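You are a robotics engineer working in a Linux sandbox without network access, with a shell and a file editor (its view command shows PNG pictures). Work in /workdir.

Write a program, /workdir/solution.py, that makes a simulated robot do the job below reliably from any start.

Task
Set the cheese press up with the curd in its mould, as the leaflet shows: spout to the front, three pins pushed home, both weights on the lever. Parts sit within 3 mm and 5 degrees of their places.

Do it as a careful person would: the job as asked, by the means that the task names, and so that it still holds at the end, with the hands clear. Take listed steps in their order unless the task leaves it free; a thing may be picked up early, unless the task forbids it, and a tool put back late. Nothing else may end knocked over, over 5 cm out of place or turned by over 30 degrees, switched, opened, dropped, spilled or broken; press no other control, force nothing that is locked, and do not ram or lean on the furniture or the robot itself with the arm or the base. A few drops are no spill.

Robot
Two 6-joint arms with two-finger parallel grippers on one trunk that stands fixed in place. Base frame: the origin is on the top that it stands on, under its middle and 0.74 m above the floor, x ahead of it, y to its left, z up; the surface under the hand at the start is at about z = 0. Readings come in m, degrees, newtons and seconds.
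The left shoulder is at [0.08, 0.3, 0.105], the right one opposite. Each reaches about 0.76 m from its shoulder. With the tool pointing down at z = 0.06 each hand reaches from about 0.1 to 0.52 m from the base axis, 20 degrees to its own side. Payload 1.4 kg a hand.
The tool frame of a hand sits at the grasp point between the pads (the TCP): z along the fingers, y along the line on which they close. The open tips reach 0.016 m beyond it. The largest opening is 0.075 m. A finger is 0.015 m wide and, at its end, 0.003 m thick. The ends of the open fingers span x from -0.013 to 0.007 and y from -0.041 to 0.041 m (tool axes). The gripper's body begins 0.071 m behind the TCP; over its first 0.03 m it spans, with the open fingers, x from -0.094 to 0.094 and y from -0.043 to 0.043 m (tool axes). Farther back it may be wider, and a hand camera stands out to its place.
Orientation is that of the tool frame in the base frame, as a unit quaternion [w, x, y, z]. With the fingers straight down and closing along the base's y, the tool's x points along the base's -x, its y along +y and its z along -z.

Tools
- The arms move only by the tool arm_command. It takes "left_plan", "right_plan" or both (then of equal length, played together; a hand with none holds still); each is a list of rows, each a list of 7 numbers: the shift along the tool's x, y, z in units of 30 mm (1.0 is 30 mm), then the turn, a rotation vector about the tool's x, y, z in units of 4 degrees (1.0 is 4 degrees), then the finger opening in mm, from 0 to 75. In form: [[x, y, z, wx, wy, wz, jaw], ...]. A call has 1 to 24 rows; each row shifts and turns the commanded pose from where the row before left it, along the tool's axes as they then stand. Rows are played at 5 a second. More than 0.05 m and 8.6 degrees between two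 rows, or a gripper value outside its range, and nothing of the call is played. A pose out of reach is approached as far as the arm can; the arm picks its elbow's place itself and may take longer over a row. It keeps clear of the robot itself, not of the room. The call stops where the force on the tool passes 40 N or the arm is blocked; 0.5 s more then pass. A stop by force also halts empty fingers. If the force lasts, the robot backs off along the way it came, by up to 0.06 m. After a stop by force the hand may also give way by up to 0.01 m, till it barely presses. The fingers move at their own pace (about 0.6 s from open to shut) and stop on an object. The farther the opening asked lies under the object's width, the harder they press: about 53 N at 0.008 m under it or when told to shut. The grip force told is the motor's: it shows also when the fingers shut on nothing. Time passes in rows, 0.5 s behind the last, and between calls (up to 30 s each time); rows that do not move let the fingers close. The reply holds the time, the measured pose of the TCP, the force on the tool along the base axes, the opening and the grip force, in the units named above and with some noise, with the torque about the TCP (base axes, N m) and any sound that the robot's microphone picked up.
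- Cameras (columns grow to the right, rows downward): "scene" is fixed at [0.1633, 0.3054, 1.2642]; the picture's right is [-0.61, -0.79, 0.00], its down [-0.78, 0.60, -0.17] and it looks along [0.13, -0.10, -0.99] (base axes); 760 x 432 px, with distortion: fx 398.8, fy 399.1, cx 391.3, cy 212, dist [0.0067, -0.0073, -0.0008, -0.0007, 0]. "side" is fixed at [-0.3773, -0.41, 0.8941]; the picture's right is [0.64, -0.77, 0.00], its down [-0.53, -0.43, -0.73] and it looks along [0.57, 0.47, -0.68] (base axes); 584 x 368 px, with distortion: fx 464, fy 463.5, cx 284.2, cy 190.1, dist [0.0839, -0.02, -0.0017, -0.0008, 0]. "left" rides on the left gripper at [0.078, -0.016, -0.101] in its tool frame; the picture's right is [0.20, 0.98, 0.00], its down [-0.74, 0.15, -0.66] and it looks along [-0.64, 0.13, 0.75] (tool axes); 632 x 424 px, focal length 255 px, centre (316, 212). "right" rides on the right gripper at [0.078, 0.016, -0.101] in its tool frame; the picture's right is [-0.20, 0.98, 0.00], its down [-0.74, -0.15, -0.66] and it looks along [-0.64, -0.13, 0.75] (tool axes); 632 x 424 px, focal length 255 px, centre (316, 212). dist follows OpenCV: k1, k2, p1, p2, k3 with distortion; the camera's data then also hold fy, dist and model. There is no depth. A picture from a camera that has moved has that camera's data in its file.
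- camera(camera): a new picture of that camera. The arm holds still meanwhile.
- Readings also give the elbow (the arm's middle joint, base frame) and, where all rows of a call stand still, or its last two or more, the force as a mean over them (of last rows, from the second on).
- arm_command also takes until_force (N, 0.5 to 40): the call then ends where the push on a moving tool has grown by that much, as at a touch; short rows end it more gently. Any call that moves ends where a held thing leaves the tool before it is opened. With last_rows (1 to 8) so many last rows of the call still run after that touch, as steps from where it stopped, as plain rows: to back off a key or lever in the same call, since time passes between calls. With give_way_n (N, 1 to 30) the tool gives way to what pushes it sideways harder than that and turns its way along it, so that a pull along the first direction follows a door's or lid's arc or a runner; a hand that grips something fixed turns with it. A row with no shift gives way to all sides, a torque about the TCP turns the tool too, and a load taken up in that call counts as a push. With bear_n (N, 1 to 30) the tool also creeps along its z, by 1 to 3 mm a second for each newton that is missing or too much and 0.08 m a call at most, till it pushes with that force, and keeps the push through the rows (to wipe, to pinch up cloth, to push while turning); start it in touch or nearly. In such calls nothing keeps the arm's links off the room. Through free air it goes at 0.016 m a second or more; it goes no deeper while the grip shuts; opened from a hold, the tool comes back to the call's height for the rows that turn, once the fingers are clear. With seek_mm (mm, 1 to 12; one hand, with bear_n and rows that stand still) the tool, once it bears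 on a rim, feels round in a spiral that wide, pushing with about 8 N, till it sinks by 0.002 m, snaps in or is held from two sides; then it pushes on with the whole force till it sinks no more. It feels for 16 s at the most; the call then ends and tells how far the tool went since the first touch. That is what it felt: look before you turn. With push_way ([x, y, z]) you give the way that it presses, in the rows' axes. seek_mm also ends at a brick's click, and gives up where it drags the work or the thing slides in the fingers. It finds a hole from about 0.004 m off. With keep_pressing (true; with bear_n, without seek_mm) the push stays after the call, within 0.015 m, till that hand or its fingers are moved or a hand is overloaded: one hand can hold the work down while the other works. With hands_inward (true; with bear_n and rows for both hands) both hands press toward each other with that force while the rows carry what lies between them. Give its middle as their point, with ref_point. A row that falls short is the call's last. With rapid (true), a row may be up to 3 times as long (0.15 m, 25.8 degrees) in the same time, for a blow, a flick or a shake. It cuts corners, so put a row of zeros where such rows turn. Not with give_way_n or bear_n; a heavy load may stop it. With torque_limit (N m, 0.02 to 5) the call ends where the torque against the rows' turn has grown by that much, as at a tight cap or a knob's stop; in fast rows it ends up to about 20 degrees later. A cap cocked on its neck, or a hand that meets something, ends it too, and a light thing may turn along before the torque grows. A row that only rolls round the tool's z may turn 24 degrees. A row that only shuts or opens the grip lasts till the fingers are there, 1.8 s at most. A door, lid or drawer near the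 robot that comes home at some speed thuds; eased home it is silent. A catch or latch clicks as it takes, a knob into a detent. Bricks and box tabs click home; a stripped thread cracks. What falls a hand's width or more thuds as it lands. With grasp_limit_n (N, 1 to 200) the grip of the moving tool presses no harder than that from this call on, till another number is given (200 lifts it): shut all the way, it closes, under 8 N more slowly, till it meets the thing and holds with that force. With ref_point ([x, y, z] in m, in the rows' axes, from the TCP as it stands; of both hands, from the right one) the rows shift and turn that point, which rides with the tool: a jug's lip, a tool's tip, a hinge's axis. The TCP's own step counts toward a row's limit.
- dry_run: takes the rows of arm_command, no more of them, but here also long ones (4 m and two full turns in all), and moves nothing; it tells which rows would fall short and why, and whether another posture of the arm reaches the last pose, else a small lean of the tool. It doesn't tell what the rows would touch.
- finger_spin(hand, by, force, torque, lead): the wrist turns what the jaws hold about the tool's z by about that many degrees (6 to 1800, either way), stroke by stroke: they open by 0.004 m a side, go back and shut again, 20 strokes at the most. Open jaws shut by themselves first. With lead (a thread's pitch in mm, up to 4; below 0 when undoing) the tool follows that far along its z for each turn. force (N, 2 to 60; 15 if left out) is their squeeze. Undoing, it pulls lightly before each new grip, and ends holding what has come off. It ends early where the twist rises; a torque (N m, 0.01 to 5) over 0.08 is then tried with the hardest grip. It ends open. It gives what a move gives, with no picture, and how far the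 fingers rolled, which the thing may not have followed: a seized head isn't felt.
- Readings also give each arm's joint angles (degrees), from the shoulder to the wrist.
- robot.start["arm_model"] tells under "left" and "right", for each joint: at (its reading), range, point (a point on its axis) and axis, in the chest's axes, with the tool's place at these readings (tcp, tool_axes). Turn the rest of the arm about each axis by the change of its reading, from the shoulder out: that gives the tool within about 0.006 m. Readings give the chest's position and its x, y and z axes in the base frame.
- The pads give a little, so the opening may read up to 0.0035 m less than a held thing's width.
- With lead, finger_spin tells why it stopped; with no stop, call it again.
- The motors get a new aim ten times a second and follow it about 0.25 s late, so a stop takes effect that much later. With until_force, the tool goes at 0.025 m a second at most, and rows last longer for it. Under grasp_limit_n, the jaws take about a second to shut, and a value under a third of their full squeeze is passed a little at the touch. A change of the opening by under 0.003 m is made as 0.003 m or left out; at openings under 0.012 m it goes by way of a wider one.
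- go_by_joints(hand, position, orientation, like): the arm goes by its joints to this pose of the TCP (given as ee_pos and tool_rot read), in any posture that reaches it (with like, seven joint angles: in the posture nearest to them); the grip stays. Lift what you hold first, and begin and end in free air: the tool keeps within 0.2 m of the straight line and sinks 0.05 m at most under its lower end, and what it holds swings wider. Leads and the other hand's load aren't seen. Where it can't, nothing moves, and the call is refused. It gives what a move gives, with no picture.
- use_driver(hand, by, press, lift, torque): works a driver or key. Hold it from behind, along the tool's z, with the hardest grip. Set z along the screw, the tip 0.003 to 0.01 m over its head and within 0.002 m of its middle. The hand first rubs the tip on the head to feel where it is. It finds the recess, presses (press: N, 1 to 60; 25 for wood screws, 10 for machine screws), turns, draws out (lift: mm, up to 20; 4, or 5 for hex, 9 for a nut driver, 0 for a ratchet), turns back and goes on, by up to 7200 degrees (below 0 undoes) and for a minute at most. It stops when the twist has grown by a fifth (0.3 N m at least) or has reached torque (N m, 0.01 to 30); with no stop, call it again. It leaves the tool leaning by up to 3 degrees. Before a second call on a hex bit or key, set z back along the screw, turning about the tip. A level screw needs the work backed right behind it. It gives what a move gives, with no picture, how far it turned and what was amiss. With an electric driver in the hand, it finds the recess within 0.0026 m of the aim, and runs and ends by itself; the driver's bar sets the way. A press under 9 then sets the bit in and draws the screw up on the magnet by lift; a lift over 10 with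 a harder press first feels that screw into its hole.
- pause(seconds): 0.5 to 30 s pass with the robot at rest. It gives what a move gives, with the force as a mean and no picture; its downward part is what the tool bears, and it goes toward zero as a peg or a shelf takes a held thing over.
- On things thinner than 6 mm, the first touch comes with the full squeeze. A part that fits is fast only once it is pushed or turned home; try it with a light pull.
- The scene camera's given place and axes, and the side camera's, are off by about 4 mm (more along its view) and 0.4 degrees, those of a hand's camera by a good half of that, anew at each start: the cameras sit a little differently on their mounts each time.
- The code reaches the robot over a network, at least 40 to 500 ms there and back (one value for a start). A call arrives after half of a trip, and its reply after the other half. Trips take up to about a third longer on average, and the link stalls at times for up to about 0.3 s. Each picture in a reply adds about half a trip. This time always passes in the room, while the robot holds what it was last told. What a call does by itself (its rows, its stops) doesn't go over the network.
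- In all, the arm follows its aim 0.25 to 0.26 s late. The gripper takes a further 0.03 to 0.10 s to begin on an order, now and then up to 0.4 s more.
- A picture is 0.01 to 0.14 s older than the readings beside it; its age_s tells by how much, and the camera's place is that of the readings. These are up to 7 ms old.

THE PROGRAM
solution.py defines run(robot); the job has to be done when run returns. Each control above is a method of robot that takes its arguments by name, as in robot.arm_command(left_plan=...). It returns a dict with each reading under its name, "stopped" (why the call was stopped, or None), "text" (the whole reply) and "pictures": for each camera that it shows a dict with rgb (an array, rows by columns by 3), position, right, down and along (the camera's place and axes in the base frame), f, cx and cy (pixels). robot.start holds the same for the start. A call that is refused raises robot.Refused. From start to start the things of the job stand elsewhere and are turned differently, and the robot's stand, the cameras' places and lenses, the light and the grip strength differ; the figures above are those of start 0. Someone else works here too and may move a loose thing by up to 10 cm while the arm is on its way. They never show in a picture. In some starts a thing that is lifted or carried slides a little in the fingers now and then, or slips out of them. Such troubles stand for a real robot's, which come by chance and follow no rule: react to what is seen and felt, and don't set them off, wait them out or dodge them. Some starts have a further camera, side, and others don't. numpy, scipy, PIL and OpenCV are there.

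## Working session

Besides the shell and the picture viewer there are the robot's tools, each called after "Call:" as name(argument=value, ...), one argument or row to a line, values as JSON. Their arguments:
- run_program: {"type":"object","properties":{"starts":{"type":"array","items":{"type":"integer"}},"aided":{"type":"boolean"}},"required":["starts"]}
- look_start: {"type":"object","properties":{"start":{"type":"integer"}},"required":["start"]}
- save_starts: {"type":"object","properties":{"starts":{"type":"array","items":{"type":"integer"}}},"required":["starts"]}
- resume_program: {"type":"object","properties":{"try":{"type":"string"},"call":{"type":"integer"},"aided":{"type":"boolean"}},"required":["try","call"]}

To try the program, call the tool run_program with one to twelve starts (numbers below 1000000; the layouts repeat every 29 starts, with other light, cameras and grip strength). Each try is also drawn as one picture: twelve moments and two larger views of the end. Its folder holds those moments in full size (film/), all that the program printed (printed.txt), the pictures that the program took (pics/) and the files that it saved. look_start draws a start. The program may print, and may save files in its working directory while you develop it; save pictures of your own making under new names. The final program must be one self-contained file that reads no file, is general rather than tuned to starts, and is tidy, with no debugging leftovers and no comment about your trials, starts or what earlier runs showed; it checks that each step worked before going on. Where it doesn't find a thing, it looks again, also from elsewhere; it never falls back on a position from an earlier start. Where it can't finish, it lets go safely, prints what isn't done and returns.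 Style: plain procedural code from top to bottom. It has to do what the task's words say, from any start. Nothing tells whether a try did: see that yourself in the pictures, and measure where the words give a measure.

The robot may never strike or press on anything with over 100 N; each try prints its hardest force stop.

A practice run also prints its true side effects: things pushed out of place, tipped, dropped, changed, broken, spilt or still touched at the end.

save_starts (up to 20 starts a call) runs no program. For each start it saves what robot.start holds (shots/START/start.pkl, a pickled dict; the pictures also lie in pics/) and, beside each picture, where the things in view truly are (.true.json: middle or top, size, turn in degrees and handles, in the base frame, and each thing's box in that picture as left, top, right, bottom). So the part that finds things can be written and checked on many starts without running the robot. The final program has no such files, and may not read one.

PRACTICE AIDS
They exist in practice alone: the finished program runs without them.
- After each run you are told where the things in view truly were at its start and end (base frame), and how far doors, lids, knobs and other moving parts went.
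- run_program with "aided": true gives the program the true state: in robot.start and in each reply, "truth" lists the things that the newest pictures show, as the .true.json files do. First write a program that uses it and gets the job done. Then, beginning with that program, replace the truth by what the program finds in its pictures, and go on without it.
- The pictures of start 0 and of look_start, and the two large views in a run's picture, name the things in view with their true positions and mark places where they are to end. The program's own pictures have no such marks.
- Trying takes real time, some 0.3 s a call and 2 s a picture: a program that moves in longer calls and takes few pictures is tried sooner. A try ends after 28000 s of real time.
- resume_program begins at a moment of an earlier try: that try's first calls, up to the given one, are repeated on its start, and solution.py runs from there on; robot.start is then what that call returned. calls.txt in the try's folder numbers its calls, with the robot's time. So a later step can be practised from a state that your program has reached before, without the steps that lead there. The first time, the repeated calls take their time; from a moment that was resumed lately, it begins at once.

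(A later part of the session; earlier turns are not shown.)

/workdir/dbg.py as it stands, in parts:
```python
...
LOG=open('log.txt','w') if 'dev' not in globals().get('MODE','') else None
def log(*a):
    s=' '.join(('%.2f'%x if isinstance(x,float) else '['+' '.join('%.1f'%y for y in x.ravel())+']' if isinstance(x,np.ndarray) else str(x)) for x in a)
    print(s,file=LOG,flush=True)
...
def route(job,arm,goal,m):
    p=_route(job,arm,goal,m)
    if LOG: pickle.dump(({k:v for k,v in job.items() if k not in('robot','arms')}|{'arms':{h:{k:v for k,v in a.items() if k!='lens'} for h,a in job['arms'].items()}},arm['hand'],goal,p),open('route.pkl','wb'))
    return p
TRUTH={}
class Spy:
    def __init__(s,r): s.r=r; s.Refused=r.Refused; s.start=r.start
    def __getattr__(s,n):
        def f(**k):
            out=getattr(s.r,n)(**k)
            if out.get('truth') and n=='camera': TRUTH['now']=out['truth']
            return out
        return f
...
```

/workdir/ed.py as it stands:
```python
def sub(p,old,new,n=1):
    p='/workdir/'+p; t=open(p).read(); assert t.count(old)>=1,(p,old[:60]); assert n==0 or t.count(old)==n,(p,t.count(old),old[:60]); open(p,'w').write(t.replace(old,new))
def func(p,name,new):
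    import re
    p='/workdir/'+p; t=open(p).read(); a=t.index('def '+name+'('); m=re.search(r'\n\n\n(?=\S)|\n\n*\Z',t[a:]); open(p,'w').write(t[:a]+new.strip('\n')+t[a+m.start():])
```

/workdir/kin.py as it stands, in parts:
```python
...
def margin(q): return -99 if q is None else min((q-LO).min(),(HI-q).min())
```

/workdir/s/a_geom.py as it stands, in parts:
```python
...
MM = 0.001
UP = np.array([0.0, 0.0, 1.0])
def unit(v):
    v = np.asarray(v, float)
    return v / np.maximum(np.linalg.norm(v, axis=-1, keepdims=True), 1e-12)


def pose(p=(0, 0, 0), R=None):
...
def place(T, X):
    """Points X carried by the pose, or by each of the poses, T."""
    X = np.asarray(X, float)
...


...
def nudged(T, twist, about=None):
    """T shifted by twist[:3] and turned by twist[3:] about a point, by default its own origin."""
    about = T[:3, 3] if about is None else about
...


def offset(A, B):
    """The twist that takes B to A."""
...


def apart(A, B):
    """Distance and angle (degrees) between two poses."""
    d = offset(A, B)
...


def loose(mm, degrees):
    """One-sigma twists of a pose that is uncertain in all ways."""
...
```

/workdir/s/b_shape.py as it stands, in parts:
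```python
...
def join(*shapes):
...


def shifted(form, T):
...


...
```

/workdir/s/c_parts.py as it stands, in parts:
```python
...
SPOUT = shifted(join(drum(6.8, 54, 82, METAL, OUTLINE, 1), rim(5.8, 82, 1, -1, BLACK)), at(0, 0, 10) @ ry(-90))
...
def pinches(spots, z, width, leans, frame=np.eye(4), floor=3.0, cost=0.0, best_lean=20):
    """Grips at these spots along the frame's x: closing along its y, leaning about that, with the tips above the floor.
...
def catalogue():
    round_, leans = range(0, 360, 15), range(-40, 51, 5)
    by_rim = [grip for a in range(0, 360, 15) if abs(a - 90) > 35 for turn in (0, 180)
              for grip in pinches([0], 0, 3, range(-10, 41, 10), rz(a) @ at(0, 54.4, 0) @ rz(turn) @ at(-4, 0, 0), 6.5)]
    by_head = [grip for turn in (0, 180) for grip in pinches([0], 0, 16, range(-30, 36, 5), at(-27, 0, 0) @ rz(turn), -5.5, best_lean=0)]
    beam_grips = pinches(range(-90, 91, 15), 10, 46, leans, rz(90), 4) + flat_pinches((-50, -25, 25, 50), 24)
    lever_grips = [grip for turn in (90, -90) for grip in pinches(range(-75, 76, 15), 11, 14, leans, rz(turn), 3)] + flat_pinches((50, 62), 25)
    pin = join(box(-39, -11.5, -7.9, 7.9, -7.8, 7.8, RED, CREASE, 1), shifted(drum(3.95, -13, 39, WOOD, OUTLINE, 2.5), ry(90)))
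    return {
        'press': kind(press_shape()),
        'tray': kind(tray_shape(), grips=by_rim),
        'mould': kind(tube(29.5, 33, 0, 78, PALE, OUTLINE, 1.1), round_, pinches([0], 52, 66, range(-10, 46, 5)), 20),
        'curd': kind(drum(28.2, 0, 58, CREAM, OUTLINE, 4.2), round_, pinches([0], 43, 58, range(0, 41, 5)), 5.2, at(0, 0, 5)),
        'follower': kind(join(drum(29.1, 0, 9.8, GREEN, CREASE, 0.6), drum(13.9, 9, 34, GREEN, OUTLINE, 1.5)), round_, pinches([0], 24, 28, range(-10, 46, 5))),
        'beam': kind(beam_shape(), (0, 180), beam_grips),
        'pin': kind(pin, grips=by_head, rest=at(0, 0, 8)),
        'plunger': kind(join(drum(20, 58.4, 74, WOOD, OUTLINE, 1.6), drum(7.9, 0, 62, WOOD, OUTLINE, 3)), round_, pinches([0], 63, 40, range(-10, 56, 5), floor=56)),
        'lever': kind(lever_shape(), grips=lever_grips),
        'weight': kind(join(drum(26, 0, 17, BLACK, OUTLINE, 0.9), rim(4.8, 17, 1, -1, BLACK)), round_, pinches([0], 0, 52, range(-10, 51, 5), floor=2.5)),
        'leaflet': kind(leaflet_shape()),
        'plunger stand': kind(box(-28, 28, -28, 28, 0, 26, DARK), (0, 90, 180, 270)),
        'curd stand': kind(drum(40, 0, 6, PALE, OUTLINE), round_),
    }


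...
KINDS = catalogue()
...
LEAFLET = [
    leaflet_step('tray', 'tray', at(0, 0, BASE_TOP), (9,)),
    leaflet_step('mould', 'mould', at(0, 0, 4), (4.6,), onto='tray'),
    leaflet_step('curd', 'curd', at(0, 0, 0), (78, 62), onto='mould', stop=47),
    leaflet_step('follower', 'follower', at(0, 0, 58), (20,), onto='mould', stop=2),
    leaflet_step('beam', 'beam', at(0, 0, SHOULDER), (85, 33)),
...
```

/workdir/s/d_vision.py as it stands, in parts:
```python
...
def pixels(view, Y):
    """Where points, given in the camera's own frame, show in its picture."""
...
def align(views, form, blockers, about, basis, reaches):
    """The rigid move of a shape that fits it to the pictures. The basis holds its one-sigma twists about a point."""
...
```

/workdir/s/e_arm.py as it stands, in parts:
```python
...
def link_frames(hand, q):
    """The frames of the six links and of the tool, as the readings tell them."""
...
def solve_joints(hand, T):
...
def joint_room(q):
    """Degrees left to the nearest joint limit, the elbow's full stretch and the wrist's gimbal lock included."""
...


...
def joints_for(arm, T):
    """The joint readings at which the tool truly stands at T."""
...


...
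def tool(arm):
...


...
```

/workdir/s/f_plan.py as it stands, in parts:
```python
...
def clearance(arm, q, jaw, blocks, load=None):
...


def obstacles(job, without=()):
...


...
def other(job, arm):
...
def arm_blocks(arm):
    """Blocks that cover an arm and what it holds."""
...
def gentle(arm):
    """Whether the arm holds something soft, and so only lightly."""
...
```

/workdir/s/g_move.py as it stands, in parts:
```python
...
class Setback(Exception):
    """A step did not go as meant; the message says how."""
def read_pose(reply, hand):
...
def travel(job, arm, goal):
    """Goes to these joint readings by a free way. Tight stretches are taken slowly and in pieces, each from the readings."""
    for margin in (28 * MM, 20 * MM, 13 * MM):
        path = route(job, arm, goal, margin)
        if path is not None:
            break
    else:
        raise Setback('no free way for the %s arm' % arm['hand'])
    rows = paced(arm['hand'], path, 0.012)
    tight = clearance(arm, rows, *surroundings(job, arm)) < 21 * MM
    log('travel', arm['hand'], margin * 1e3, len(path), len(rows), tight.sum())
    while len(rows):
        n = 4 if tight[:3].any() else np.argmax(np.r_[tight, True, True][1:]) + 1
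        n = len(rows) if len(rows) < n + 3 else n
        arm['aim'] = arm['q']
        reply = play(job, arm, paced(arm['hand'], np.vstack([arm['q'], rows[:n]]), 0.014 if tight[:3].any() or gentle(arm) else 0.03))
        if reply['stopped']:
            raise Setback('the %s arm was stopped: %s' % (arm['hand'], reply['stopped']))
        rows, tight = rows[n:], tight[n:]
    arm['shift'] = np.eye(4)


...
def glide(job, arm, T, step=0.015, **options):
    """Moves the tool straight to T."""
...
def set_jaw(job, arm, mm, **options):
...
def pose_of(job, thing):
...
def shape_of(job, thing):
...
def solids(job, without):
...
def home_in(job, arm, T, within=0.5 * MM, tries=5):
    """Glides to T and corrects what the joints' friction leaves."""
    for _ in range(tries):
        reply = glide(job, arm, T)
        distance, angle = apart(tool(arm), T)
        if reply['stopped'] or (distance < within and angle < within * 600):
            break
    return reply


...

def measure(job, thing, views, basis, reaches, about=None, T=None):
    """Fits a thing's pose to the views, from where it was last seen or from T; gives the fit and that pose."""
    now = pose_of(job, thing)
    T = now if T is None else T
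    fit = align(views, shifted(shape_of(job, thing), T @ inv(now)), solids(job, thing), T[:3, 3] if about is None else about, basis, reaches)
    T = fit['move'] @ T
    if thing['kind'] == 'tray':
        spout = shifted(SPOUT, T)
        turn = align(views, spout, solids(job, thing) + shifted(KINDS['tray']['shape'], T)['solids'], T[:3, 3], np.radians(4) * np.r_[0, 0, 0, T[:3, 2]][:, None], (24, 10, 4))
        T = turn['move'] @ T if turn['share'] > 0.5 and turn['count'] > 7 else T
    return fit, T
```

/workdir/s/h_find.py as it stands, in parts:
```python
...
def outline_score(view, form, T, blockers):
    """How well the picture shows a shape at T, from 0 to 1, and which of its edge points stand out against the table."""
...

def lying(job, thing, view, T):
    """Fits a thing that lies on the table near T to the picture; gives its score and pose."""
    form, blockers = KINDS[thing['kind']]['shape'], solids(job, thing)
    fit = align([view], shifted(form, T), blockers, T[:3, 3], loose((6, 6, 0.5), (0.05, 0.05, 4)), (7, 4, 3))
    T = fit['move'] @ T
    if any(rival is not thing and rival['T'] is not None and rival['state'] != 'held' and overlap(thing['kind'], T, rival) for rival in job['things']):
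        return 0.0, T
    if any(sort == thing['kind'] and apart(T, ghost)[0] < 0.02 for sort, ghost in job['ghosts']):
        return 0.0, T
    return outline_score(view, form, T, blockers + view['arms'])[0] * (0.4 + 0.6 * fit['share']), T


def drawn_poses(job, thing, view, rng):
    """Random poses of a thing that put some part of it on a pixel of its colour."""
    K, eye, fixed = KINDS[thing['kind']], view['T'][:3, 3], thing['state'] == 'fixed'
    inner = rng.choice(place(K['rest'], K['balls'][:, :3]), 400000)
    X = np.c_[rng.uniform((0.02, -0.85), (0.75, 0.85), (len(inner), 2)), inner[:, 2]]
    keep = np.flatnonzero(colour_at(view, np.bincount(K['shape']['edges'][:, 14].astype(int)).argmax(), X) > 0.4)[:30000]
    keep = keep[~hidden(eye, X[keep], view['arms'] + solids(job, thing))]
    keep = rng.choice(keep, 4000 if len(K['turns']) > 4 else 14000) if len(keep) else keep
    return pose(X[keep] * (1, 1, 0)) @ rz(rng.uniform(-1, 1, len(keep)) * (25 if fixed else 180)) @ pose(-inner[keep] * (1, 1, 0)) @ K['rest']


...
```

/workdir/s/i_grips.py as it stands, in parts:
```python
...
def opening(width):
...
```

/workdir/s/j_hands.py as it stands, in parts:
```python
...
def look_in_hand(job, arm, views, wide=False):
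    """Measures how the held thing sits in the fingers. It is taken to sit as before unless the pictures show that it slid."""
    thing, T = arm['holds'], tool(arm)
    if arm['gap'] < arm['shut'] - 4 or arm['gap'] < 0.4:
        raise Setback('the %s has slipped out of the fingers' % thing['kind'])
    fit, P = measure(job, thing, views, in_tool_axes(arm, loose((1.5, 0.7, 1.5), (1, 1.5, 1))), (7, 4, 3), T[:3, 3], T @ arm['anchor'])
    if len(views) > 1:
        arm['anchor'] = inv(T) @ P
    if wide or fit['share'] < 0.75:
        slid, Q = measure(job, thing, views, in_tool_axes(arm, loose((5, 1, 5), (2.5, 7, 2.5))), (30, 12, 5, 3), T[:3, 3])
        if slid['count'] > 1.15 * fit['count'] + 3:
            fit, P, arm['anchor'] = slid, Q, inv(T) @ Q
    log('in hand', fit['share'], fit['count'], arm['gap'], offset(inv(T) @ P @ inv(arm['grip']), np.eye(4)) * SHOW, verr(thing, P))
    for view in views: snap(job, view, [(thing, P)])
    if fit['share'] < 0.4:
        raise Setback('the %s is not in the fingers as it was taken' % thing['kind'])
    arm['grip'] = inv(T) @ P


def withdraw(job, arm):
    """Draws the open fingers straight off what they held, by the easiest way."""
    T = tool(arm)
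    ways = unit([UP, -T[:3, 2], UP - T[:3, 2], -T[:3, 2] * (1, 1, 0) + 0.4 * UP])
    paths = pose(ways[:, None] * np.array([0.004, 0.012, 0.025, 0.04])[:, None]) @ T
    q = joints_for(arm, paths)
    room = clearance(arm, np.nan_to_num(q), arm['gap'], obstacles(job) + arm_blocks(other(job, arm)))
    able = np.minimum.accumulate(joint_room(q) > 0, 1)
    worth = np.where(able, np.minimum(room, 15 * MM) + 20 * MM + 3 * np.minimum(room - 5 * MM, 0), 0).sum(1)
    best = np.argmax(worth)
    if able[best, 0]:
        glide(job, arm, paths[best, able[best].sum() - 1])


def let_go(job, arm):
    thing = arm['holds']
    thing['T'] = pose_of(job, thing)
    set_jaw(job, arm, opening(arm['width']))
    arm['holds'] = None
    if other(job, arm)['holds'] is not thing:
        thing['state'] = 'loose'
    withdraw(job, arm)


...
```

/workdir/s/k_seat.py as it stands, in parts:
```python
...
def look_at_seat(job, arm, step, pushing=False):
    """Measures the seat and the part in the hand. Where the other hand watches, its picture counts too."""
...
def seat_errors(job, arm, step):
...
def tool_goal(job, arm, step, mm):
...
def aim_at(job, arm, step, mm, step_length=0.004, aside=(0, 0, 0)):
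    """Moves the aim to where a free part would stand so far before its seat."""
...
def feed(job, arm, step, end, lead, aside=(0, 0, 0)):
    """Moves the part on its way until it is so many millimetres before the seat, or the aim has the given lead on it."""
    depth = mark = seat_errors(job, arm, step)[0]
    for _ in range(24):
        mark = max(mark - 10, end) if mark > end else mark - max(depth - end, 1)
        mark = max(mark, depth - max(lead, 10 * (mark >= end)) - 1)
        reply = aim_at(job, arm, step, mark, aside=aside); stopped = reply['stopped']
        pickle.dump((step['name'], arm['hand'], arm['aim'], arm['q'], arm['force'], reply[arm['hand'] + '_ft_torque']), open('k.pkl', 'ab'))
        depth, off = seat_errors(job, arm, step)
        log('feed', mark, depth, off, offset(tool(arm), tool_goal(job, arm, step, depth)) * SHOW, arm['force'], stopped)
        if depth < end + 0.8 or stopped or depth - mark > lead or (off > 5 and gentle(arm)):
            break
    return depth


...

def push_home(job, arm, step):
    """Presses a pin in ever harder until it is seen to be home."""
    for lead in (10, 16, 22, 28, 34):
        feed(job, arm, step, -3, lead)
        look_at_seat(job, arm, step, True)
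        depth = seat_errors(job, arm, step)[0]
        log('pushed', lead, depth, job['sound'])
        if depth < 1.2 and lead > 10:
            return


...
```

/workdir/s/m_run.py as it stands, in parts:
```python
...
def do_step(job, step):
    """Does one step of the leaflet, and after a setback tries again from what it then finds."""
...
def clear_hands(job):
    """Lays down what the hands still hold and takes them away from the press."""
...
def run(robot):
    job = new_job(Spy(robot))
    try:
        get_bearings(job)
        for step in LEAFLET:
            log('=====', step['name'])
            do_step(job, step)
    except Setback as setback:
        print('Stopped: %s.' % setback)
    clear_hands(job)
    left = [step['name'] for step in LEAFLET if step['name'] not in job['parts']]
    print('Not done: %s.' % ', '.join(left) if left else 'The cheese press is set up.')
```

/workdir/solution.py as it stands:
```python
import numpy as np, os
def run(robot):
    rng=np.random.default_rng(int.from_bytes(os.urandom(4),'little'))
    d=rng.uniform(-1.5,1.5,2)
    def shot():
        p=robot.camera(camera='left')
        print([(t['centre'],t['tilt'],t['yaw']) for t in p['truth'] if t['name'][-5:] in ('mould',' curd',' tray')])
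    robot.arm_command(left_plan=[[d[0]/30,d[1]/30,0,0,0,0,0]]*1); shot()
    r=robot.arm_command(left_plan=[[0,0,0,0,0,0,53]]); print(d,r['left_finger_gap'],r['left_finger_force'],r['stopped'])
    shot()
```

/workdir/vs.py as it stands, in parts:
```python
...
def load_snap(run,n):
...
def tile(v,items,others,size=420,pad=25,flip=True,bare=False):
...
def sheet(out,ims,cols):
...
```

```bash
cd /workdir; export OMP_NUM_THREADS=1; grep -v 'arm_command$\|camera$\|pause$' runs/021_start8/calls.txt | head; python3 vs.py v/a.png 021_start8 400 3 209b 210b 301b && echo ok; python3 - <<'E'
exec(open('dev.py').read())
import pickle
f=open('runs/021_start8/k.pkl','rb'); D=[]
while True:
    try: D.append(pickle.load(f))
    except EOFError: break
for n,h,aim,q,F,Tq in D:
    if n=='left pin':
        fr=link_frames(h,q)[6]; J=np.stack([offset(link_frames(h,q+1e-3*np.eye(6)[j])[6],fr)/np.radians(1e-3) for j in range(6)],1)
        print(np.round(aim-q,2),np.round(J.T@np.r_[F,Tq],2),np.round(F),np.round(Tq,2))
E
```

```text
ok
[-0.15  0.52 -0.79 -0.03  1.09 -0.39] [ 1.28 -0.53  0.06  0.42 -0.32  0.07] [-4. -1.  1.] [ 0.01 -0.05 -0.01]
[-0.16  0.51 -0.74 -0.09  1.2  -0.41] [ 0.92 -0.12  0.59  0.76 -0.32  0.18] [-4. -3. -0.] [ 0.03 -0.07 -0.04]
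[-0.35  0.57 -0.48 -0.69  2.02 -0.6 ] [ 2.3  -0.71  0.15  0.66 -0.55  0.1 ] [-6. -2.  1.] [-0.04 -0.14 -0.04]
[ 0.    0.32 -0.5   0.07  0.22 -0.49] [-0.62  0.05  0.77  0.87  0.09  0.18] [-0. -4. -1.] [ 0.02 -0.02  0.  ]
[ 0.07  0.36 -0.55  0.13  0.15 -0.28] [-0.09 -0.46 -0.49 -0.27  0.21 -0.05] [1. 1. 1.] [-0.02 -0.06 -0.01]
[ 0.07  0.6  -0.92  0.6   0.17 -0.28] [-0.06  0.14 -0.19 -0.32  0.03 -0.06] [ 1.  1. -0.] [ 0.01 -0.01  0.01]
[ 0.03  0.78 -1.18  0.78  0.23 -0.32] [-0.48  0.61  0.96  0.73 -0.03  0.16] [-0. -3. -2.] [ 0.03 -0.03 -0.01]
[ 0.14  0.71 -1.04  0.72  0.38 -0.23] [-0.06  0.07  0.46  0.52 -0.02  0.06] [-1. -2. -0.] [-0.01 -0.02  0.03]
[-0.07  0.98 -1.63  0.99 -0.01 -0.43] [ 0.59 -1.55 -1.49 -0.79  0.18 -0.13] [0. 3. 4.] [-0.06  0.02 -0.04]
[ 0.01  1.06 -1.6   0.89  0.46 -0.28] [ 0.23  0.08  0.82  0.96 -0.17  0.2 ] [-3. -4. -1.] [ 0.02 -0.02 -0.03]
[-0.12  0.96 -1.2   0.32  0.75 -0.49] [ 1.52 -0.19  0.77  1.07 -0.35  0.19] [-6. -4. -0.] [-0.01 -0.2  -0.05]
[-0.23  1.25 -1.61  0.44  1.   -0.62] [ 2.21 -0.88  0.18  0.78 -0.42  0.16] [-7. -2.  1.] [ 0.02 -0.23 -0.08]
[-0.29  1.4  -1.81  0.38  1.25 -0.62] [ 2.51 -1.67 -0.18  0.87 -0.36  0.18] [-8. -3.  3.] [ 0.   -0.24 -0.09]
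[-0.36  1.3  -1.6   0.07  1.44 -0.62] [ 2.27 -1.77 -0.2   0.91 -0.26  0.21] [-7. -3.  3.] [-0.02 -0.26 -0.12]
[-0.39  1.49 -1.85  0.14  1.71 -0.67] [ 2.74 -1.29  0.16  1.05 -0.46  0.22] [-8. -3.  2.] [-0.02 -0.3  -0.13]
[-0.48  1.53 -1.87  0.05  1.81 -0.79] [ 3.22 -1.9  -0.37  0.8  -0.53  0.13] [-9. -2.  3.] [-0.03 -0.24 -0.09]
[ 0.08  1.02 -1.68  0.99  1.51  0.36] [ 1.31 -1.84 -1.7  -0.86 -0.04 -0.2 ] [-1.  4.  4.] [-0.04  0.06  0.02]
[-0.22  0.82 -1.16  0.15  1.86 -0.17] [ 1.65 -0.91  0.1   0.74 -0.38  0.09] [-5. -2.  1.] [-0.03 -0.03 -0.01]
[-0.42  1.32 -1.9   0.29  2.23 -0.43] [ 3.26 -1.51 -0.06  0.9  -0.61  0.11] [-9. -2.  2.] [ 0.01 -0.27 -0.03]
[-0.48  1.14 -1.27 -0.49  3.01 -0.63] [ 3.26 -1.35  0.15  1.1  -0.67  0.15] [-9. -3.  2.] [-0.04 -0.23 -0.06]
[-0.59  1.71 -2.19 -0.09  3.43 -0.67] [ 4.56 -4.18 -2.8  -0.65 -0.75 -0.19] [-8.  4.  9.] [-0.13  0.14 -0.06]
[-0.41  1.78 -2.07 -0.54  4.71 -0.03] [ 4.23 -4.39 -2.69 -0.35 -0.78 -0.12] [-8.  3. 10.] [-0.07  0.35 -0.02]
[-0.78  1.38 -1.4  -1.43  4.65 -0.47] [ 4.41 -2.98 -0.65  1.24 -1.01  0.14] [-12.  -3.   6.] [-0.05  0.1  -0.02]
[-0.94  1.71 -1.89 -1.41  4.86 -0.68] [ 6.18 -4.51 -1.9   0.69 -1.23  0.01] [-15.  -0.   9.] [-0.06  0.08 -0.03]
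[-1.    1.78 -1.9  -1.52  5.22 -0.91] [ 6.35 -4.83 -1.3   1.6  -1.3   0.17] [-17.  -5.   8.] [ 0.1  -0.06  0.05]
[-0.68  1.62 -1.72 -0.87  4.5  -0.13] [ 4.87 -4.71 -2.71 -0.17 -0.8  -0.1 ] [-10.   2.  10.] [-0.11  0.2  -0.05]
[-1.04  2.33 -2.95 -0.44  4.74 -0.53] [ 5.6  -4.57 -1.68  1.01 -1.04  0.2 ] [-14.  -2.   9.] [-0.09  0.02 -0.17]
[-1.04  2.13 -2.14 -1.03  6.07 -1.96] [ 7.36 -6.47 -2.16  1.51 -1.48  0.31] [-20.  -5.  11.] [ 0.38 -0.15  0.  ]
[-1.19  2.26 -2.23 -1.03  6.78 -3.  ] [ 7.05 -6.    1.34  5.39 -1.96  1.2 ] [-30. -24.   5.] [ 1.28 -0.55  0.2 ]
[0. 0. 0. 0. 0. 0.] [ 1.48 -2.41 -1.16  0.05 -0.14  0.01] [-4. -1.  4.] [ 0.25 -0.13  0.09]
```

View /workdir/v/a.png

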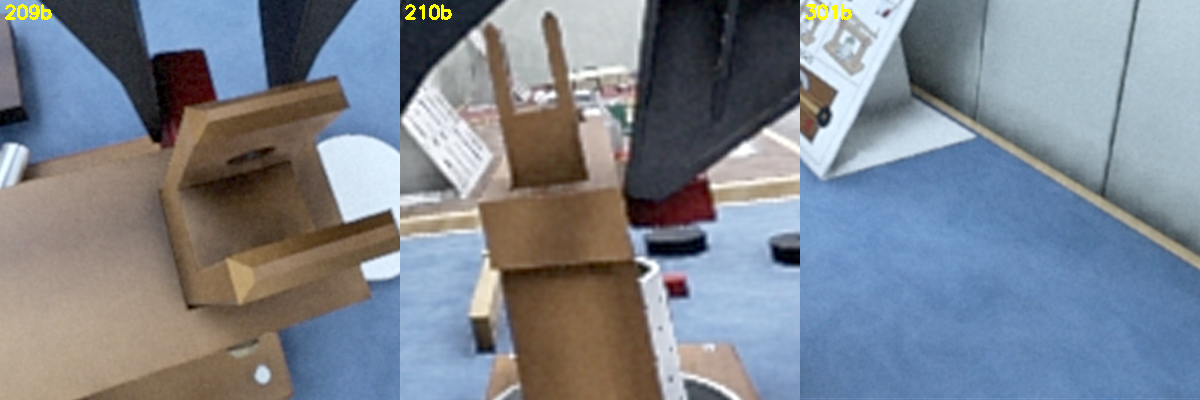

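```bash
cd /workdir; export OMP_NUM_THREADS=1; python3 - <<'E'
exec(open('vs.py').read().split("if __name__")[0])
v,it,ot=load_snap('021_start8',301); print(v['T'],it[0][1][:3,3], pixels(v,place(inv(v['T']),it[0][1][:3,3])))
cv2.imwrite('v/a.png',v['rgb'][::-1,::-1,::-1])
E
cat s/i_grips.py
```

```text
[[-0.95  0.12  0.28  0.34]
 [ 0.3   0.22  0.93 -0.21]
 [ 0.05  0.97 -0.25  0.32]
 [ 0.    0.    0.    1.  ]] [ 0.36 -0.23  0.01] [  123.89 -1009.54]
# ---------------------------------------------------------------- choosing grips

def opening(width):
    return np.minimum(np.maximum(width + 14, 18), 75)


def hand_balls(arm, G, jaw):
    """The balls of the hand alone, with the tool at G."""
    q = np.array([0.0, 0, 90, 60, 90, 0])
    P, r = arm_balls(arm, q, jaw)
    keep = np.r_[:len(r) - LINKS, len(r) - 4:len(r)]
    return place(G @ inv(true_frames(arm, q)[6]), P[keep]), r[keep]


def own_grips(arm, sort):
    """Which of a sort's grips keep the hand off the thing itself."""
    K = KINDS[sort]
    fits = np.zeros(len(K['grips']), bool)
    for width in np.unique(K['widths']):
        same = K['widths'] == width
        d = distances(*hand_balls(arm, K['grips'][same], opening(width)), K['shape']['blocks'])
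        fits[same] = (d[:, FINGERS:].min(1) > 4 * MM) & ((d[:, :FINGERS].min(1) > 2 * MM) | (width < 5))
    return np.flatnonzero(fits)


def seat_of(job, step):
    """Where the step's part belongs, by the latest look at what it sits on."""
    return (job['parts'][step['onto']] if step['onto'] else job['press'])['T'] @ step['seat']


def along(job, step, mm):
    """The part's pose so far before its seat."""
    base = (job['parts'][step['onto']] if step['onto'] else job['press'])['T']
    lift = 2.5 * (step['kind'] == 'lever')
    return base @ pose((np.multiply.outer(mm, step['way']) + lift * UP) * MM) @ step['seat']


def nearest_turn(job, step, P):
    turns = KINDS[step['kind']]['turns']
    return turns[np.argmax(np.einsum('ij,nij->n', P[:3, :3], (seat_of(job, step) @ turns)[:, :3, :3]))]


def off_way(job, step, P):
    """How far (mm) a part at P is before its seat, and how far its farthest point is off the way there."""
    K, seat = KINDS[step['kind']], along(job, step, 0) @ nearest_turn(job, step, P)
    way = unit(along(job, step, 1)[:3, 3] - seat[:3, 3])
    points = K['balls'][:, :3] * (UP if len(K['turns']) > 2 else 1)
    errors = (place(P, points) - place(seat, points)) / MM
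    return (P[:3, 3] - seat[:3, 3]) @ way / MM, np.linalg.norm(errors - np.outer(errors @ way, way), axis=1).max()


def on_its_way(job, step, P):
    """Whether a part at P is already in its seat or in the way to it."""
    depth, aside = off_way(job, step, P)
    return -8 < depth < step['entries'][0] + 3 and aside < 16


def hover(step):
    return step['entries'][0] + (14 if step['kind'] == 'lever' else 7)


def placing_ease(job, arm, thing, step, G, widths):
    """For each turn of the part at its seat and each grip, the ease of setting it there."""
    path = along(job, step, np.linspace(step['stop'], hover(step), 4))
    nest = [job['parts'][step['onto']]] if step['kind'] in ('curd', 'follower') else []
    T = path @ (KINDS[step['kind']]['turns'][:, None] @ G)[:, :, None]
    return ease(arm, T, opening(widths), obstacles(job, [thing] + nest))


def approach(thing, T, airborne=False):
    """Tool poses from the grip T back to where the fingers are clear of the thing: upward, or in the air backward."""
    if airborne:
        return T[..., None, :, :] @ pose(np.outer((0, 0.025, 0.055), -UP))
    return pose(np.outer((0, 0.025, 0.055), UP)) @ T[..., None, :, :]


def grip_table(job, thing, step):
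    """For each arm: the grips it can use, their ease at the seat, and their best turn and ease where the thing lies."""
    K, table = KINDS[step['kind']], {}
    for hand, arm in job['arms'].items():
        g = own_grips(arm, step['kind'])
        there = placing_ease(job, arm, thing, step, K['grips'][g], K['widths'][g]).max(0)
        G = K['turns'][:, None] @ K['grips'][g]
        here = ease(arm, approach(thing, thing['T'] @ G), opening(K['widths'][g]), obstacles(job, [thing]))
        table[hand] = {'G': G, 'width': K['widths'][g], 'cost': K['costs'][g], 'there': there, 'here': here.max(0), 'turn': here.argmax(0)}
    return table


def good_grips(options, most=24):
    """The grips that serve best at the seat, in each of the thing's turns."""
    worth = options['there'] - 0.5 * options['cost']
    best = [g for g in np.argsort(-worth)[:max(most // len(options['G']), 3) * 3:1] if options['there'][g] > 0.15]
    turns = len(options['G'])
    return options['G'][:, best].reshape(-1, 4, 4), np.tile(options['width'][best], turns), np.tile(worth[best], turns)


def free_spots(job, arm, thing, G, width):
    """Poses on the bare table for a thing that is held by G, and the ease of laying it there."""
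    K, rng = KINDS[thing['kind']], np.random.default_rng(2)
    X = pose(rng.uniform((0.14, -0.42, 0), (0.52, 0.42, 0), (2500, 3)) + job['press']['T'][:3, 3] * (0, 1, 0)) @ rz(rng.uniform(0, 360, 2500)) @ K['rest']
    blocks = obstacles(job, [thing])
    X = X[distances(place(X, K['balls'][:, :3]), K['balls'][:, 3], blocks).min(1) > 22 * MM][:500]
    return X, ease(arm, approach(thing, X @ G), opening(width), blocks)


def table_stop(job, arm, thing, G, width, table):
    """A free spot where a thing held by G can be laid down and taken up again for its seat."""
    X, first = free_spots(job, arm, thing, G, width)
    best, blocks = {'worth': -1}, obstacles(job, [thing])
    for i in np.argsort(0.3 * np.linalg.norm(X[:, :3, 3] - thing['T'][:3, 3], axis=1) - first)[:60]:
        for hand, options in table.items():
            G2, widths, worth = good_grips(options)
            if len(G2) and first[i] > best['worth']:
                second = np.minimum(ease(job['arms'][hand], approach(thing, X[i] @ G2), opening(widths), blocks), worth)
                best = max(best, {'worth': min(first[i], second.max()), 'T': X[i], 'taker': None}, key=lambda b: b['worth'])
        if best['worth'] > 0.7:
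            break
    return best


def air_stop(job, arm, thing, G, width, table):
    """A pose in the air where the other hand can take a thing held by G for its seat."""
    taker, rng = other(job, arm), np.random.default_rng(3)
    G2, widths, worth = good_grips(table[taker['hand']])
    X = pose(rng.uniform((0.2, -0.15, 0.12), (0.5, 0.15, 0.34), (1500, 3))) @ rz(rng.uniform(0, 360, 1500)) @ ry(rng.uniform(-50, 50, 1500))
    K, blocks = KINDS[thing['kind']], obstacles(job, [thing])
    X = X[distances(place(X, K['balls'][:, :3]), K['balls'][:, 3], blocks).min(1) >= 35 * MM]
    first = ease(arm, approach(thing, X @ G, True), opening(width), blocks)
    X, first = X[first > 0.5], first[first > 0.5]
    P, r = hand_balls(arm, G, opening(width))
    best = {'worth': -1}
    for g in np.argsort(-worth) if len(X) else ():
        P2, r2 = hand_balls(taker, G2[g], opening(widths[g]))
        between = (np.linalg.norm(P[:, None] - P2, axis=2) - r[:, None] - r2).min()
        bound = min(worth[g], (between - 30 * MM) / (30 * MM))
        if bound <= max(best['worth'], 0):
            continue
        second = np.minimum(ease(taker, approach(thing, X @ G2[g], True), opening(widths[g]), blocks), first)
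        for i in np.argsort(-second)[:8]:
            if min(second[i], bound) > max(best['worth'], 0):
                (A, a), (B, b) = (arm_balls(who, joints_for(who, X[i] @ grip), 40) for who, grip in ((arm, G), (taker, G2[g])))
                between = (np.linalg.norm(A[:, None] - B, axis=2) - a[:, None] - b).min()
                found = {'worth': min(second[i], bound, (between - 30 * MM) / (30 * MM)), 'T': X[i], 'taker': taker, 'G': G2[g], 'width': widths[g]}
                best = max(best, found, key=lambda b: b['worth'])
    return best


def best_stop(job, arm, thing, G, width, table):
    """Where a thing that is held by G should change its grip."""
    stop = table_stop(job, arm, thing, G, width, table)
    if stop['worth'] < 0.35 and thing['kind'] in ('beam', 'lever'):
        stop = max(stop, air_stop(job, arm, thing, G, width, table), key=lambda s: s['worth'])
    return stop


def choose_grip(job, thing, step):
    """The arm and grip to take a thing with: for its seat if that is easy enough, else for a stop on the way."""
    table, choices = grip_table(job, thing, step), []
    for hand, o in table.items():
        for g in np.flatnonzero(o['here'] > 0):
            choices.append({'arm': job['arms'][hand], 'G': o['G'][o['turn'][g], g], 'width': o['width'][g], 'lift': o['here'][g] - 0.5 * o['cost'][g],
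                            'direct': min(o['here'][g], o['there'][g]), 'worth': min(o['here'][g], o['there'][g]) * 0.8 + 0.1 * (o['here'][g] + o['there'][g]) - 0.5 * o['cost'][g]})
    if not choices:
        raise Setback('no grip on the ' + thing['kind'])
    direct = max(choices, key=lambda c: c['worth'] + 9 * (c['direct'] > 0.3) + 9 * (c['direct'] > 0))
    if direct['direct'] > 0.3:
        return direct
    best, order = dict(direct, worth=direct['direct'] + 0.15 * (direct['direct'] > 0)), sorted(choices, key=lambda c: -c['lift'])
    for choice in order[:2] + order[2:120:9]:
        if choice['lift'] > best['worth']:
            stop = best_stop(job, choice['arm'], thing, choice['G'], choice['width'], table)
            best = max(best, dict(choice, worth=min(stop['worth'], choice['lift']), stop=stop), key=lambda c: c['worth'])
        if best['worth'] > 0.55:
            break
    return best if best['worth'] > 0 else order[0]
```

View /workdir/v/a.png

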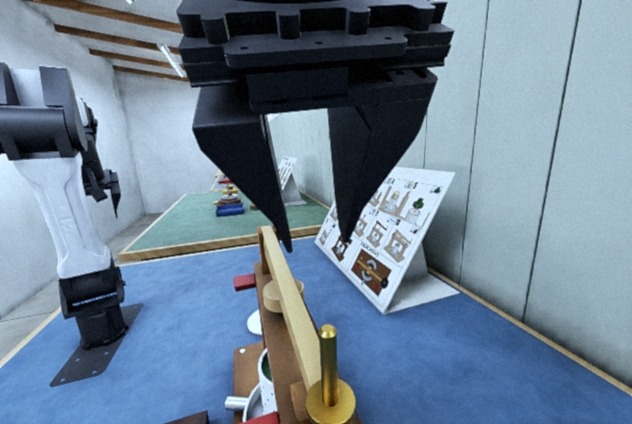

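```bash
cd /workdir; export OMP_NUM_THREADS=1; cat s/e_arm.py; cat mk.sh ed.py
```

```text
# ---------------------------------------------------------------- the arms' kinematics and their errors
# An arm's calibration: six joint offsets (degrees), the shift (mm) and tilt (degrees) of its stand,
# four joints' sag under gravity (degrees per N m), and the shift and turn of its camera on the gripper.
# What is left over at the latest sight of the press is the arm's shift, which holds until it travels on.

SIDE = {'left': 1, 'right': -1}
LOWEST = np.array([-148.0, -88, 2, -88, 2, -118])
HIGHEST = np.array([173.0, 118, 175, 88, 178, 118])
CAL_MEAN = np.r_[np.zeros(10), -0.8, 0.07, 0.08, 0.25, 0.3, np.zeros(6)]
CAL_SIGMA = np.r_[1, 1, 1.5, 3.5, 1.5, 3, 15, 12, 5, 0.5, 0.5, 0.05, 0.1, 0.15, 0.3, 0.6, 0.6, 0.6, 0.25, 0.25, 0.25]
MASSES = ((1, 1.5, (0, 0, 0.13, 1)), (2, 1.0, (0.12, 0, 0.05, 1)), (3, 0.45, (0.03, 0, -0.05, 1)), (4, 0.4, (0, 0, -0.02, 1)), (5, 0.8, (0, 0, -0.08, 1)))


def link_frames(hand, q):
    """The frames of the six links and of the tool, as the readings tell them."""
    s = SIDE[hand]
    F = [hinge(2, -s * q[..., 0], (0.06, 0.3 * s, 0.105))]
    for T in (hinge(1, q[..., 1], (0.02, 0, 0)), hinge(1, q[..., 2] - 90, (0, 0, 0.264)), hinge(1, q[..., 3] - 90, (0.245, 0, 0.06)),
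              hinge(0, s * (q[..., 4] - 90), (0, 0, -0.074)), hinge(2, s * q[..., 5]), pose((-0.044, 0, -0.1662)) @ DOWN):
        F.append(F[-1] @ T)
    return F


def solve_joints(hand, T):
    s, x, z = SIDE[hand], T[..., :3, 0], T[..., :3, 2]
    wrist = T[..., :3, 3] - 0.044 * x - 0.1662 * z - (0.06, 0.3 * s, 0.105)
    bearing = np.arctan2(wrist[..., 1], wrist[..., 0])
    c, n = np.cos(bearing), np.sin(bearing)
    pitch = np.arctan2(z[..., 0] * c + z[..., 1] * n, -z[..., 2])
    r = np.hypot(wrist[..., 0], wrist[..., 1]) - 0.02 - 0.074 * np.sin(pitch)
    h = wrist[..., 2] + 0.074 * np.cos(pitch)
    upper, fore = 0.264, np.hypot(0.245, 0.06)
    k = (r * r + h * h - upper ** 2 - fore ** 2) / (2 * upper * fore)
    bend = np.arccos(np.where(np.abs(k) < 0.995, k, np.nan))
    shoulder = np.arctan2(r, h) - np.arctan2(fore * np.sin(bend), upper + fore * k)
    elbow = bend + np.arctan2(0.06, 0.245)
    back = -np.stack([c * np.cos(pitch), n * np.cos(pitch), np.sin(pitch)], -1)
    roll = np.arctan2(np.sum(np.cross(back, x) * z, -1), np.sum(back * x, -1))
    swing = np.arcsin(np.clip(z[..., 1] * c - z[..., 0] * n, -1, 1))
    return np.degrees(np.stack([-s * bearing, shoulder, elbow, np.pi - pitch - shoulder - elbow, np.pi / 2 + s * swing, -s * roll], -1))


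def joint_room(q):
    """Degrees left to the nearest joint limit, the elbow's full stretch and the wrist's gimbal lock included."""
    room = np.minimum(q - LOWEST, HIGHEST - q)
    room[..., 2] = np.minimum(room[..., 2], (q[..., 2] - 28) / 2)
    room[..., 4] -= 20
    return np.nan_to_num(room.min(-1), nan=-99.0)


def joint_errors(hand, q, cal):
    F, out = link_frames(hand, q), np.zeros(q.shape) + cal[:6]
    for j in range(1, 5):
        axis = F[j][..., :3, 1] if j < 4 else SIDE[hand] * F[j][..., :3, 0]
        moment = sum(9.81 * mass * ((F[k] @ np.array(middle))[..., :3] - F[j][..., :3, 3]) for k, mass, middle in MASSES if k >= j)
        out[..., j] += cal[10 + j] * (moment[..., 0] * axis[..., 1] - moment[..., 1] * axis[..., 0])
    return out


def stand(arm, cal):
    return arm['shift'] @ at(*cal[6:9]) @ rx(cal[9]) @ ry(cal[10])


def true_frames(arm, q, cal=None):
    cal = arm['cal'] if cal is None else cal
    B = stand(arm, cal)
    return [B @ F for F in link_frames(arm['hand'], q + joint_errors(arm['hand'], q, cal))]


def joints_for(arm, T):
    """The joint readings at which the tool truly stands at T."""
    q = solve_joints(arm['hand'], inv(stand(arm, arm['cal'])) @ T)
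    return q - joint_errors(arm['hand'], q - arm['cal'][:6], arm['cal'])


def mount(arm, cal=None):
    cal = arm['cal'] if cal is None else cal
    return nudged(arm['mount'], np.r_[cal[15:18] * MM, np.radians(cal[18:21])], np.zeros(3))


def tool(arm):
    return true_frames(arm, arm['q'])[6]


def twists(A, B, about):
    D = A @ inv(B)
    return np.concatenate([(D[..., :3, :3] @ about[..., None])[..., 0] + D[..., :3, 3] - about, rotvec(D)], -1)


def camera_slopes(arm, q, about):
    """The hand camera's poses, and how they move with each figure of the calibration."""
    now = true_frames(arm, q)[6] @ mount(arm)
    tried = arm['cal'] + 0.01 * np.eye(len(CAL_MEAN))
    return now, np.stack([twists(true_frames(arm, q, cal)[6] @ mount(arm, cal), now, about) / 0.01 for cal in tried], -1)


def recalibrate(arm):
    """Fits the calibration to the arm's sights of the press."""
    q, seen, about, info = (np.array(column) for column in zip(*arm['sights']))
    alike = (np.abs(q[:, None] - q).max(2) < 6).sum(1)
    weight = inv(inv(info + 1e-3 * np.eye(6)) + loose(0.7, 0.15) ** 2)
    arm['shift'] = np.eye(4)
    for turn in range(3):
        now, J = camera_slopes(arm, q, about)
        miss = twists(seen, now, about)
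        trust = 1 / (1 + turn * np.einsum('ni,nij,nj->n', miss, weight, miss) / 60) / alike
        JW = np.einsum('nik,nij,n->nkj', J, weight, trust)
        H = np.einsum('nkj,njl->kl', JW, J) + np.diag(CAL_SIGMA ** -2.0)
        arm['cal'] = arm['cal'] + np.linalg.solve(H, np.einsum('nkj,nj->k', JW, miss) + (CAL_MEAN - arm['cal']) / CAL_SIGMA ** 2)
    arm['spread'] = inv(H)


#!/bin/sh
cd /workdir; cat s/*.py dbg.py "$@" > solution.py; python3 -c "import ast;ast.parse(open('solution.py').read())"
def sub(p,old,new,n=1):
    p='/workdir/'+p; t=open(p).read(); assert t.count(old)>=1,(p,old[:60]); assert n==0 or t.count(old)==n,(p,t.count(old),old[:60]); open(p,'w').write(t.replace(old,new))
def func(p,name,new):
    import re
    p='/workdir/'+p; t=open(p).read(); a=t.index('def '+name+'('); m=re.search(r'\n\n\n(?=\S)|\n\n*\Z',t[a:]); open(p,'w').write(t[:a]+new.strip('\n')+t[a+m.start():])
```

```bash
cd /workdir; export OMP_NUM_THREADS=1; python3 - <<'E'
exec(open('ed.py').read())
sub('s/k_seat.py',"""        reply = aim_at(job, arm, step, mark, aside=aside); stopped = reply['stopped']
        pickle.dump((step['name'], arm['hand'], arm['aim'], arm['q'], arm['force'], reply[arm['hand'] + '_ft_torque']), open('k.pkl', 'ab'))
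""","""        stopped = aim_at(job, arm, step, mark, aside=aside)['stopped']
""")
sub('s/m_run.py',"""            log('=====', step['name'])
""","""            log('=====', step['name']); keep(job, step)
""")
t=open('dbg.py').read()
a=t.index('class Spy'); b=t.index("MID=")
t=t[:a]+'''CALLS=[0]; CMD={}; STEP=['']
class Spy:
    def __init__(s,r):
        s.r=r; s.Refused=r.Refused; s.start=r.start
        for h in SIDE: CMD[h]=read_pose(r.start,h)
    def __getattr__(s,n):
        def f(**k):
            CALLS[0]+=1
            out=getattr(s.r,n)(**k)
            if out.get('truth') and n=='camera': TRUTH['now']=out['truth']
            if n=='arm_command':
                for h in SIDE:
                    if h+'_plan' in k:
                        for r in k[h+'_plan']: CMD[h]=CMD[h]@pose(np.array(r[:3])*0.03,Rotation.from_rotvec(np.radians(np.array(r[3:6])*4)).as_matrix())
                        P=read_pose(out,h); d,a=apart(P,CMD[h])
                        pickle.dump((CALLS[0],STEP[0],h,len(k[h+'_plan']),solve_joints(h,CMD[h]),solve_joints(h,P),out[h+'_contact_force'],out[h+'_ft_torque'],out['stopped']),open('k.pkl','ab'))
                        odd=[l for l in out['text'].split('\\n') if ':' not in l[:22]]
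                        if out['stopped'] or a>9 or 'short' in out['text'] or 'reach' in out['text']: log('ODD call',CALLS[0],h,d*1e3,a,solve_joints(h,P),' '.join(odd)[:260])
                        if out['stopped']: CMD[h]=P
            return out
        return f
def strip(job): return {k:v for k,v in job.items() if k not in('robot','arms')}|{'arms':{h:dict(a,lens={k:v for k,v in a['lens'].items() if k not in('lab','rgb','maps')}) for h,a in job['arms'].items()}}
def keep(job,step):
    STEP[0]=step['name']; log('call',CALLS[0]); pickle.dump((strip(job),CALLS[0],dict(CMD)),open('job_%s.pkl'%step['name'].replace(' ','_'),'wb'))
'''+t[b:]
a=t.index("    if LOG: pickle.dump(({k:v"); b=t.index("    return p\nTRUTH")
t=t[:a]+"    if LOG: pickle.dump((CALLS[0],strip(job),arm['hand'],goal,p),open('route.pkl','ab'))\n"+t[b:]
open('dbg.py','w').write(t)
open('res.sh','w').write('''#!/bin/sh
# res.sh run step_name [last_step]: builds a solution that resumes at that step; prints the call to resume from
cd /workdir; cat > /tmp/res.py <<F
def run(robot):
    job,CALLS[0],cmd=pickle.load(open('/workdir/runs/$1/job_$2.pkl','rb')); job['robot']=Spy(robot); CMD.update(cmd)
    names=[s['name'].replace(' ','_') for s in LEAFLET]
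    try:
        for step in LEAFLET[names.index('$2'):names.index('${3:-second_weight}')+1]:
            log('=====', step['name']); keep(job, step); do_step(job, step)
    except Setback as e: print('Stopped',e)
    clear_hands(job)
F
./mk.sh /tmp/res.py; python3 -c "import pickle;print('resume call',pickle.load(open('/workdir/runs/$1/job_$2.pkl','rb'))[1])"
''')
# spout scan
func('s/g_move.py','measure','''def measure(job, thing, views, basis, reaches, about=None, T=None):
    """Fits a thing's pose to the views, from where it was last seen or from T; gives the fit and that pose."""
    now = pose_of(job, thing)
    T = now if T is None else T
    fit = align(views, shifted(shape_of(job, thing), T @ inv(now)), solids(job, thing), T[:3, 3] if about is None else about, basis, reaches)
    return fit, turn_to_spout(job, thing, views, fit['move'] @ T) if thing['kind'] == 'tray' else fit['move'] @ T


def turn_to_spout(job, tray, views, T):
    """The tray is round but for its spout. This turns its pose until that fits too, all the way round if need be."""
    found = []
    for P in T @ rz(np.arange(0, 360, 10.0)):
        blockers = solids(job, tray) + shifted(KINDS['tray']['shape'], P)['solids']
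        fit = align(views, shifted(SPOUT, P), blockers, P[:3, 3], np.radians(4) * np.r_[0, 0, 0, P[:3, 2]][:, None], (16, 7, 4))
        found.append((fit['share'] * min(fit['count'] / 16, 1), fit['move'] @ P))
        if found[0][0] > 0.6:
            break
    score, P = max(found, key=lambda f: f[0])
    log('spout', found[0][0], score, apart(P, T)[1])
    return P if score > max(0.55, 1.3 * found[0][0]) else found[0][1] if found[0][0] > 0.3 else T
''')
# curd release
sub('s/j_hands.py',"""    thing['T'] = pose_of(job, thing)
    set_jaw(job, arm, opening(arm['width']))
""","""    thing['T'] = pose_of(job, thing)
    set_jaw(job, arm, arm['gap'] + 3)
    set_jaw(job, arm, opening(arm['width']))
""")
sub('s/c_parts.py',"pinches([0], 43, 58,","pinches([0], 45, 58,")
sub('s/c_parts.py',"stop=47)","stop=45)")
E
chmod +x res.sh; cat > t10.py <<'E'
exec(open('vs.py').read().split("if __name__")[0])
ims=[]
for run,n,turn in (('021_start8',2,-27),('021_start8',5,-29),('020_start0',5,0),('021_start0',5,0)):
    v,it,ot=load_snap(run,n); KINDS['sp']={'shape':SPOUT}; ims.append(tile(v,[('sp',it[0][1]@rz(turn))],ot,350,14))
sheet('v/a.png',ims,4)
E
python3 t10.py
```

```text
(no output)
```

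View /workdir/v/a.png

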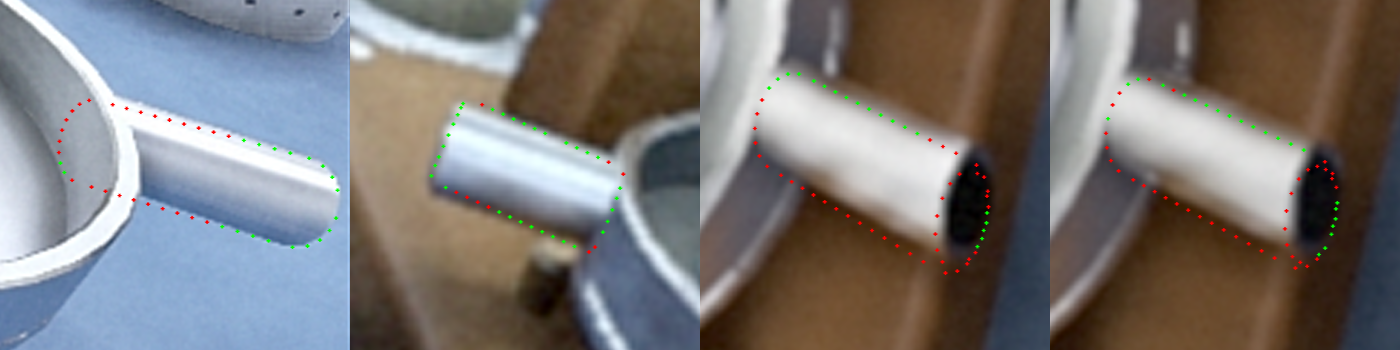

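```bash
cd /workdir; export OMP_NUM_THREADS=1; python3 - <<'E'
exec(open('ed.py').read())
sub('s/j_hands.py',"loose((1.5, 0.7, 1.5), (1, 1.5, 1))","loose((1.2, 0.6, 1.2), (0.7, 0.7, 0.7))")
sub('s/j_hands.py',"if fit['share'] < 0.4:\n        raise Setback('the %s is not in the fingers","if fit['share'] < 0.4 and fit['visible'] > 45:\n        raise Setback('the %s is not in the fingers")
sub('s/j_hands.py',"if slid['count'] > 1.15 * fit['count'] + 3:","if slid['count'] > 1.15 * fit['count'] + 6:")
func('s/j_hands.py','withdraw','''def withdraw(job, arm):
    """Draws the open fingers off what they held: straight if that is easy, else by whatever small move gains most room."""
    for _ in range(3):
        T, rng = tool(arm), np.random.default_rng(4)
        ways = unit(np.vstack([UP, -T[:3, 2], UP - T[:3, 2], rng.normal(size=(300, 3))]))
        turns = np.radians(7) * rng.normal(size=ways.shape) * (np.arange(len(ways)) > 60)[:, None]
        paths = np.array([[nudged(T, share * np.r_[0.035 * way, turn]) for share in (0.1, 0.3, 0.6, 1)] for way, turn in zip(ways, turns)])
        q = joints_for(arm, paths)
        room = clearance(arm, np.nan_to_num(q), arm['gap'], obstacles(job) + arm_blocks(other(job, arm)))
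        worth = (np.minimum(room, 22 * MM) + 4 * np.minimum(room - 6 * MM, 0)).sum(1) + 6 * MM * (np.arange(len(ways)) < 3)
        able = np.flatnonzero(joint_room(q).min(1) > min(joint_room(arm['q'][None])[0] - 0.5, 1))
        if not len(able):
            return
        best = able[np.argmax(worth[able])]
        log('withdraw', best, room[best] * 1e3)
        glide(job, arm, paths[best, -1], 0.008)
        if room[best, -1] > 18 * MM:
            return
''')
func('s/k_seat.py','push_home','''def push_home(job, arm, step):
    """Presses a pin in ever harder until it is seen to be home."""
    for lead in (9, 16, 24, 32):
        feed(job, arm, step, -3, lead)
        look_at_seat(job, arm, step, True)
        depth = seat_errors(job, arm, step)[0]
        log('pushed', lead, depth, job['sound'])
        if depth < 1 or np.linalg.norm(arm['force']) > 28:
            return
''')
sub('s/k_seat.py',"depth - mark > lead or (off > 5 and gentle(arm))","depth - mark > lead or np.linalg.norm(arm['force']) > 28 or (off > 5 and gentle(arm))")
sub('s/k_seat.py',"""    for _ in range(tries):
        home_in(job, arm, tool_goal(job, arm, step, mm), 0.4 * MM, 3)
""","""    for _ in range(tries):
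        if seat_errors(job, arm, step)[1] > 16:
            raise Setback('the %s has shifted in the fingers' % step['name'])
        home_in(job, arm, tool_goal(job, arm, step, mm), 0.4 * MM, 3)
""")
sub('s/g_move.py',"""        rows, tight = rows[n:], tight[n:]
""","""        if np.abs(arm['q'] - rows[n - 1]).max() > 8:
            raise Setback('the %s arm has not kept to its way' % arm['hand'])
        rows, tight = rows[n:], tight[n:]
""")
sub('s/h_find.py',"""    return outline_score(view, form, T, blockers + view['arms'])[0]""","""    return outline_score(view, form, T, hiding(job, thing, view))[0]""")
sub('s/h_find.py',"view['arms'] + solids(job, thing))]\n    keep = rng","hiding(job, thing, view))]\n    keep = rng")
sub('s/h_find.py',"def lying(job","""def hiding(job, thing, view):
    \"\"\"What may hide a thing on the table: the arms and the other things, those on the press with some margin.\"\"\"
    high = [planes - (0, 0, 0, 12 * MM) for part in job['parts'].values() if part is not thing for planes in shape_of(job, part)['solids']]
    return view['arms'] + solids(job, thing) + high


def lying(job""")
E
grep -n "def nudged" -A8 s/a_geom.py; ./mk.sh
```

```text
73:def nudged(T, twist, about=None):
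74-    """T shifted by twist[:3] and turned by twist[3:] about a point, by default its own origin."""
75-    about = T[:3, 3] if about is None else about
76-    Q = Rotation.from_rotvec(twist[3:]).as_matrix()
77-    return pose(about + twist[:3] + Q @ (T[:3, 3] - about), Q @ T[:3, :3])
78-
79-
80-def offset(A, B):
81-    """The twist that takes B to A."""
```

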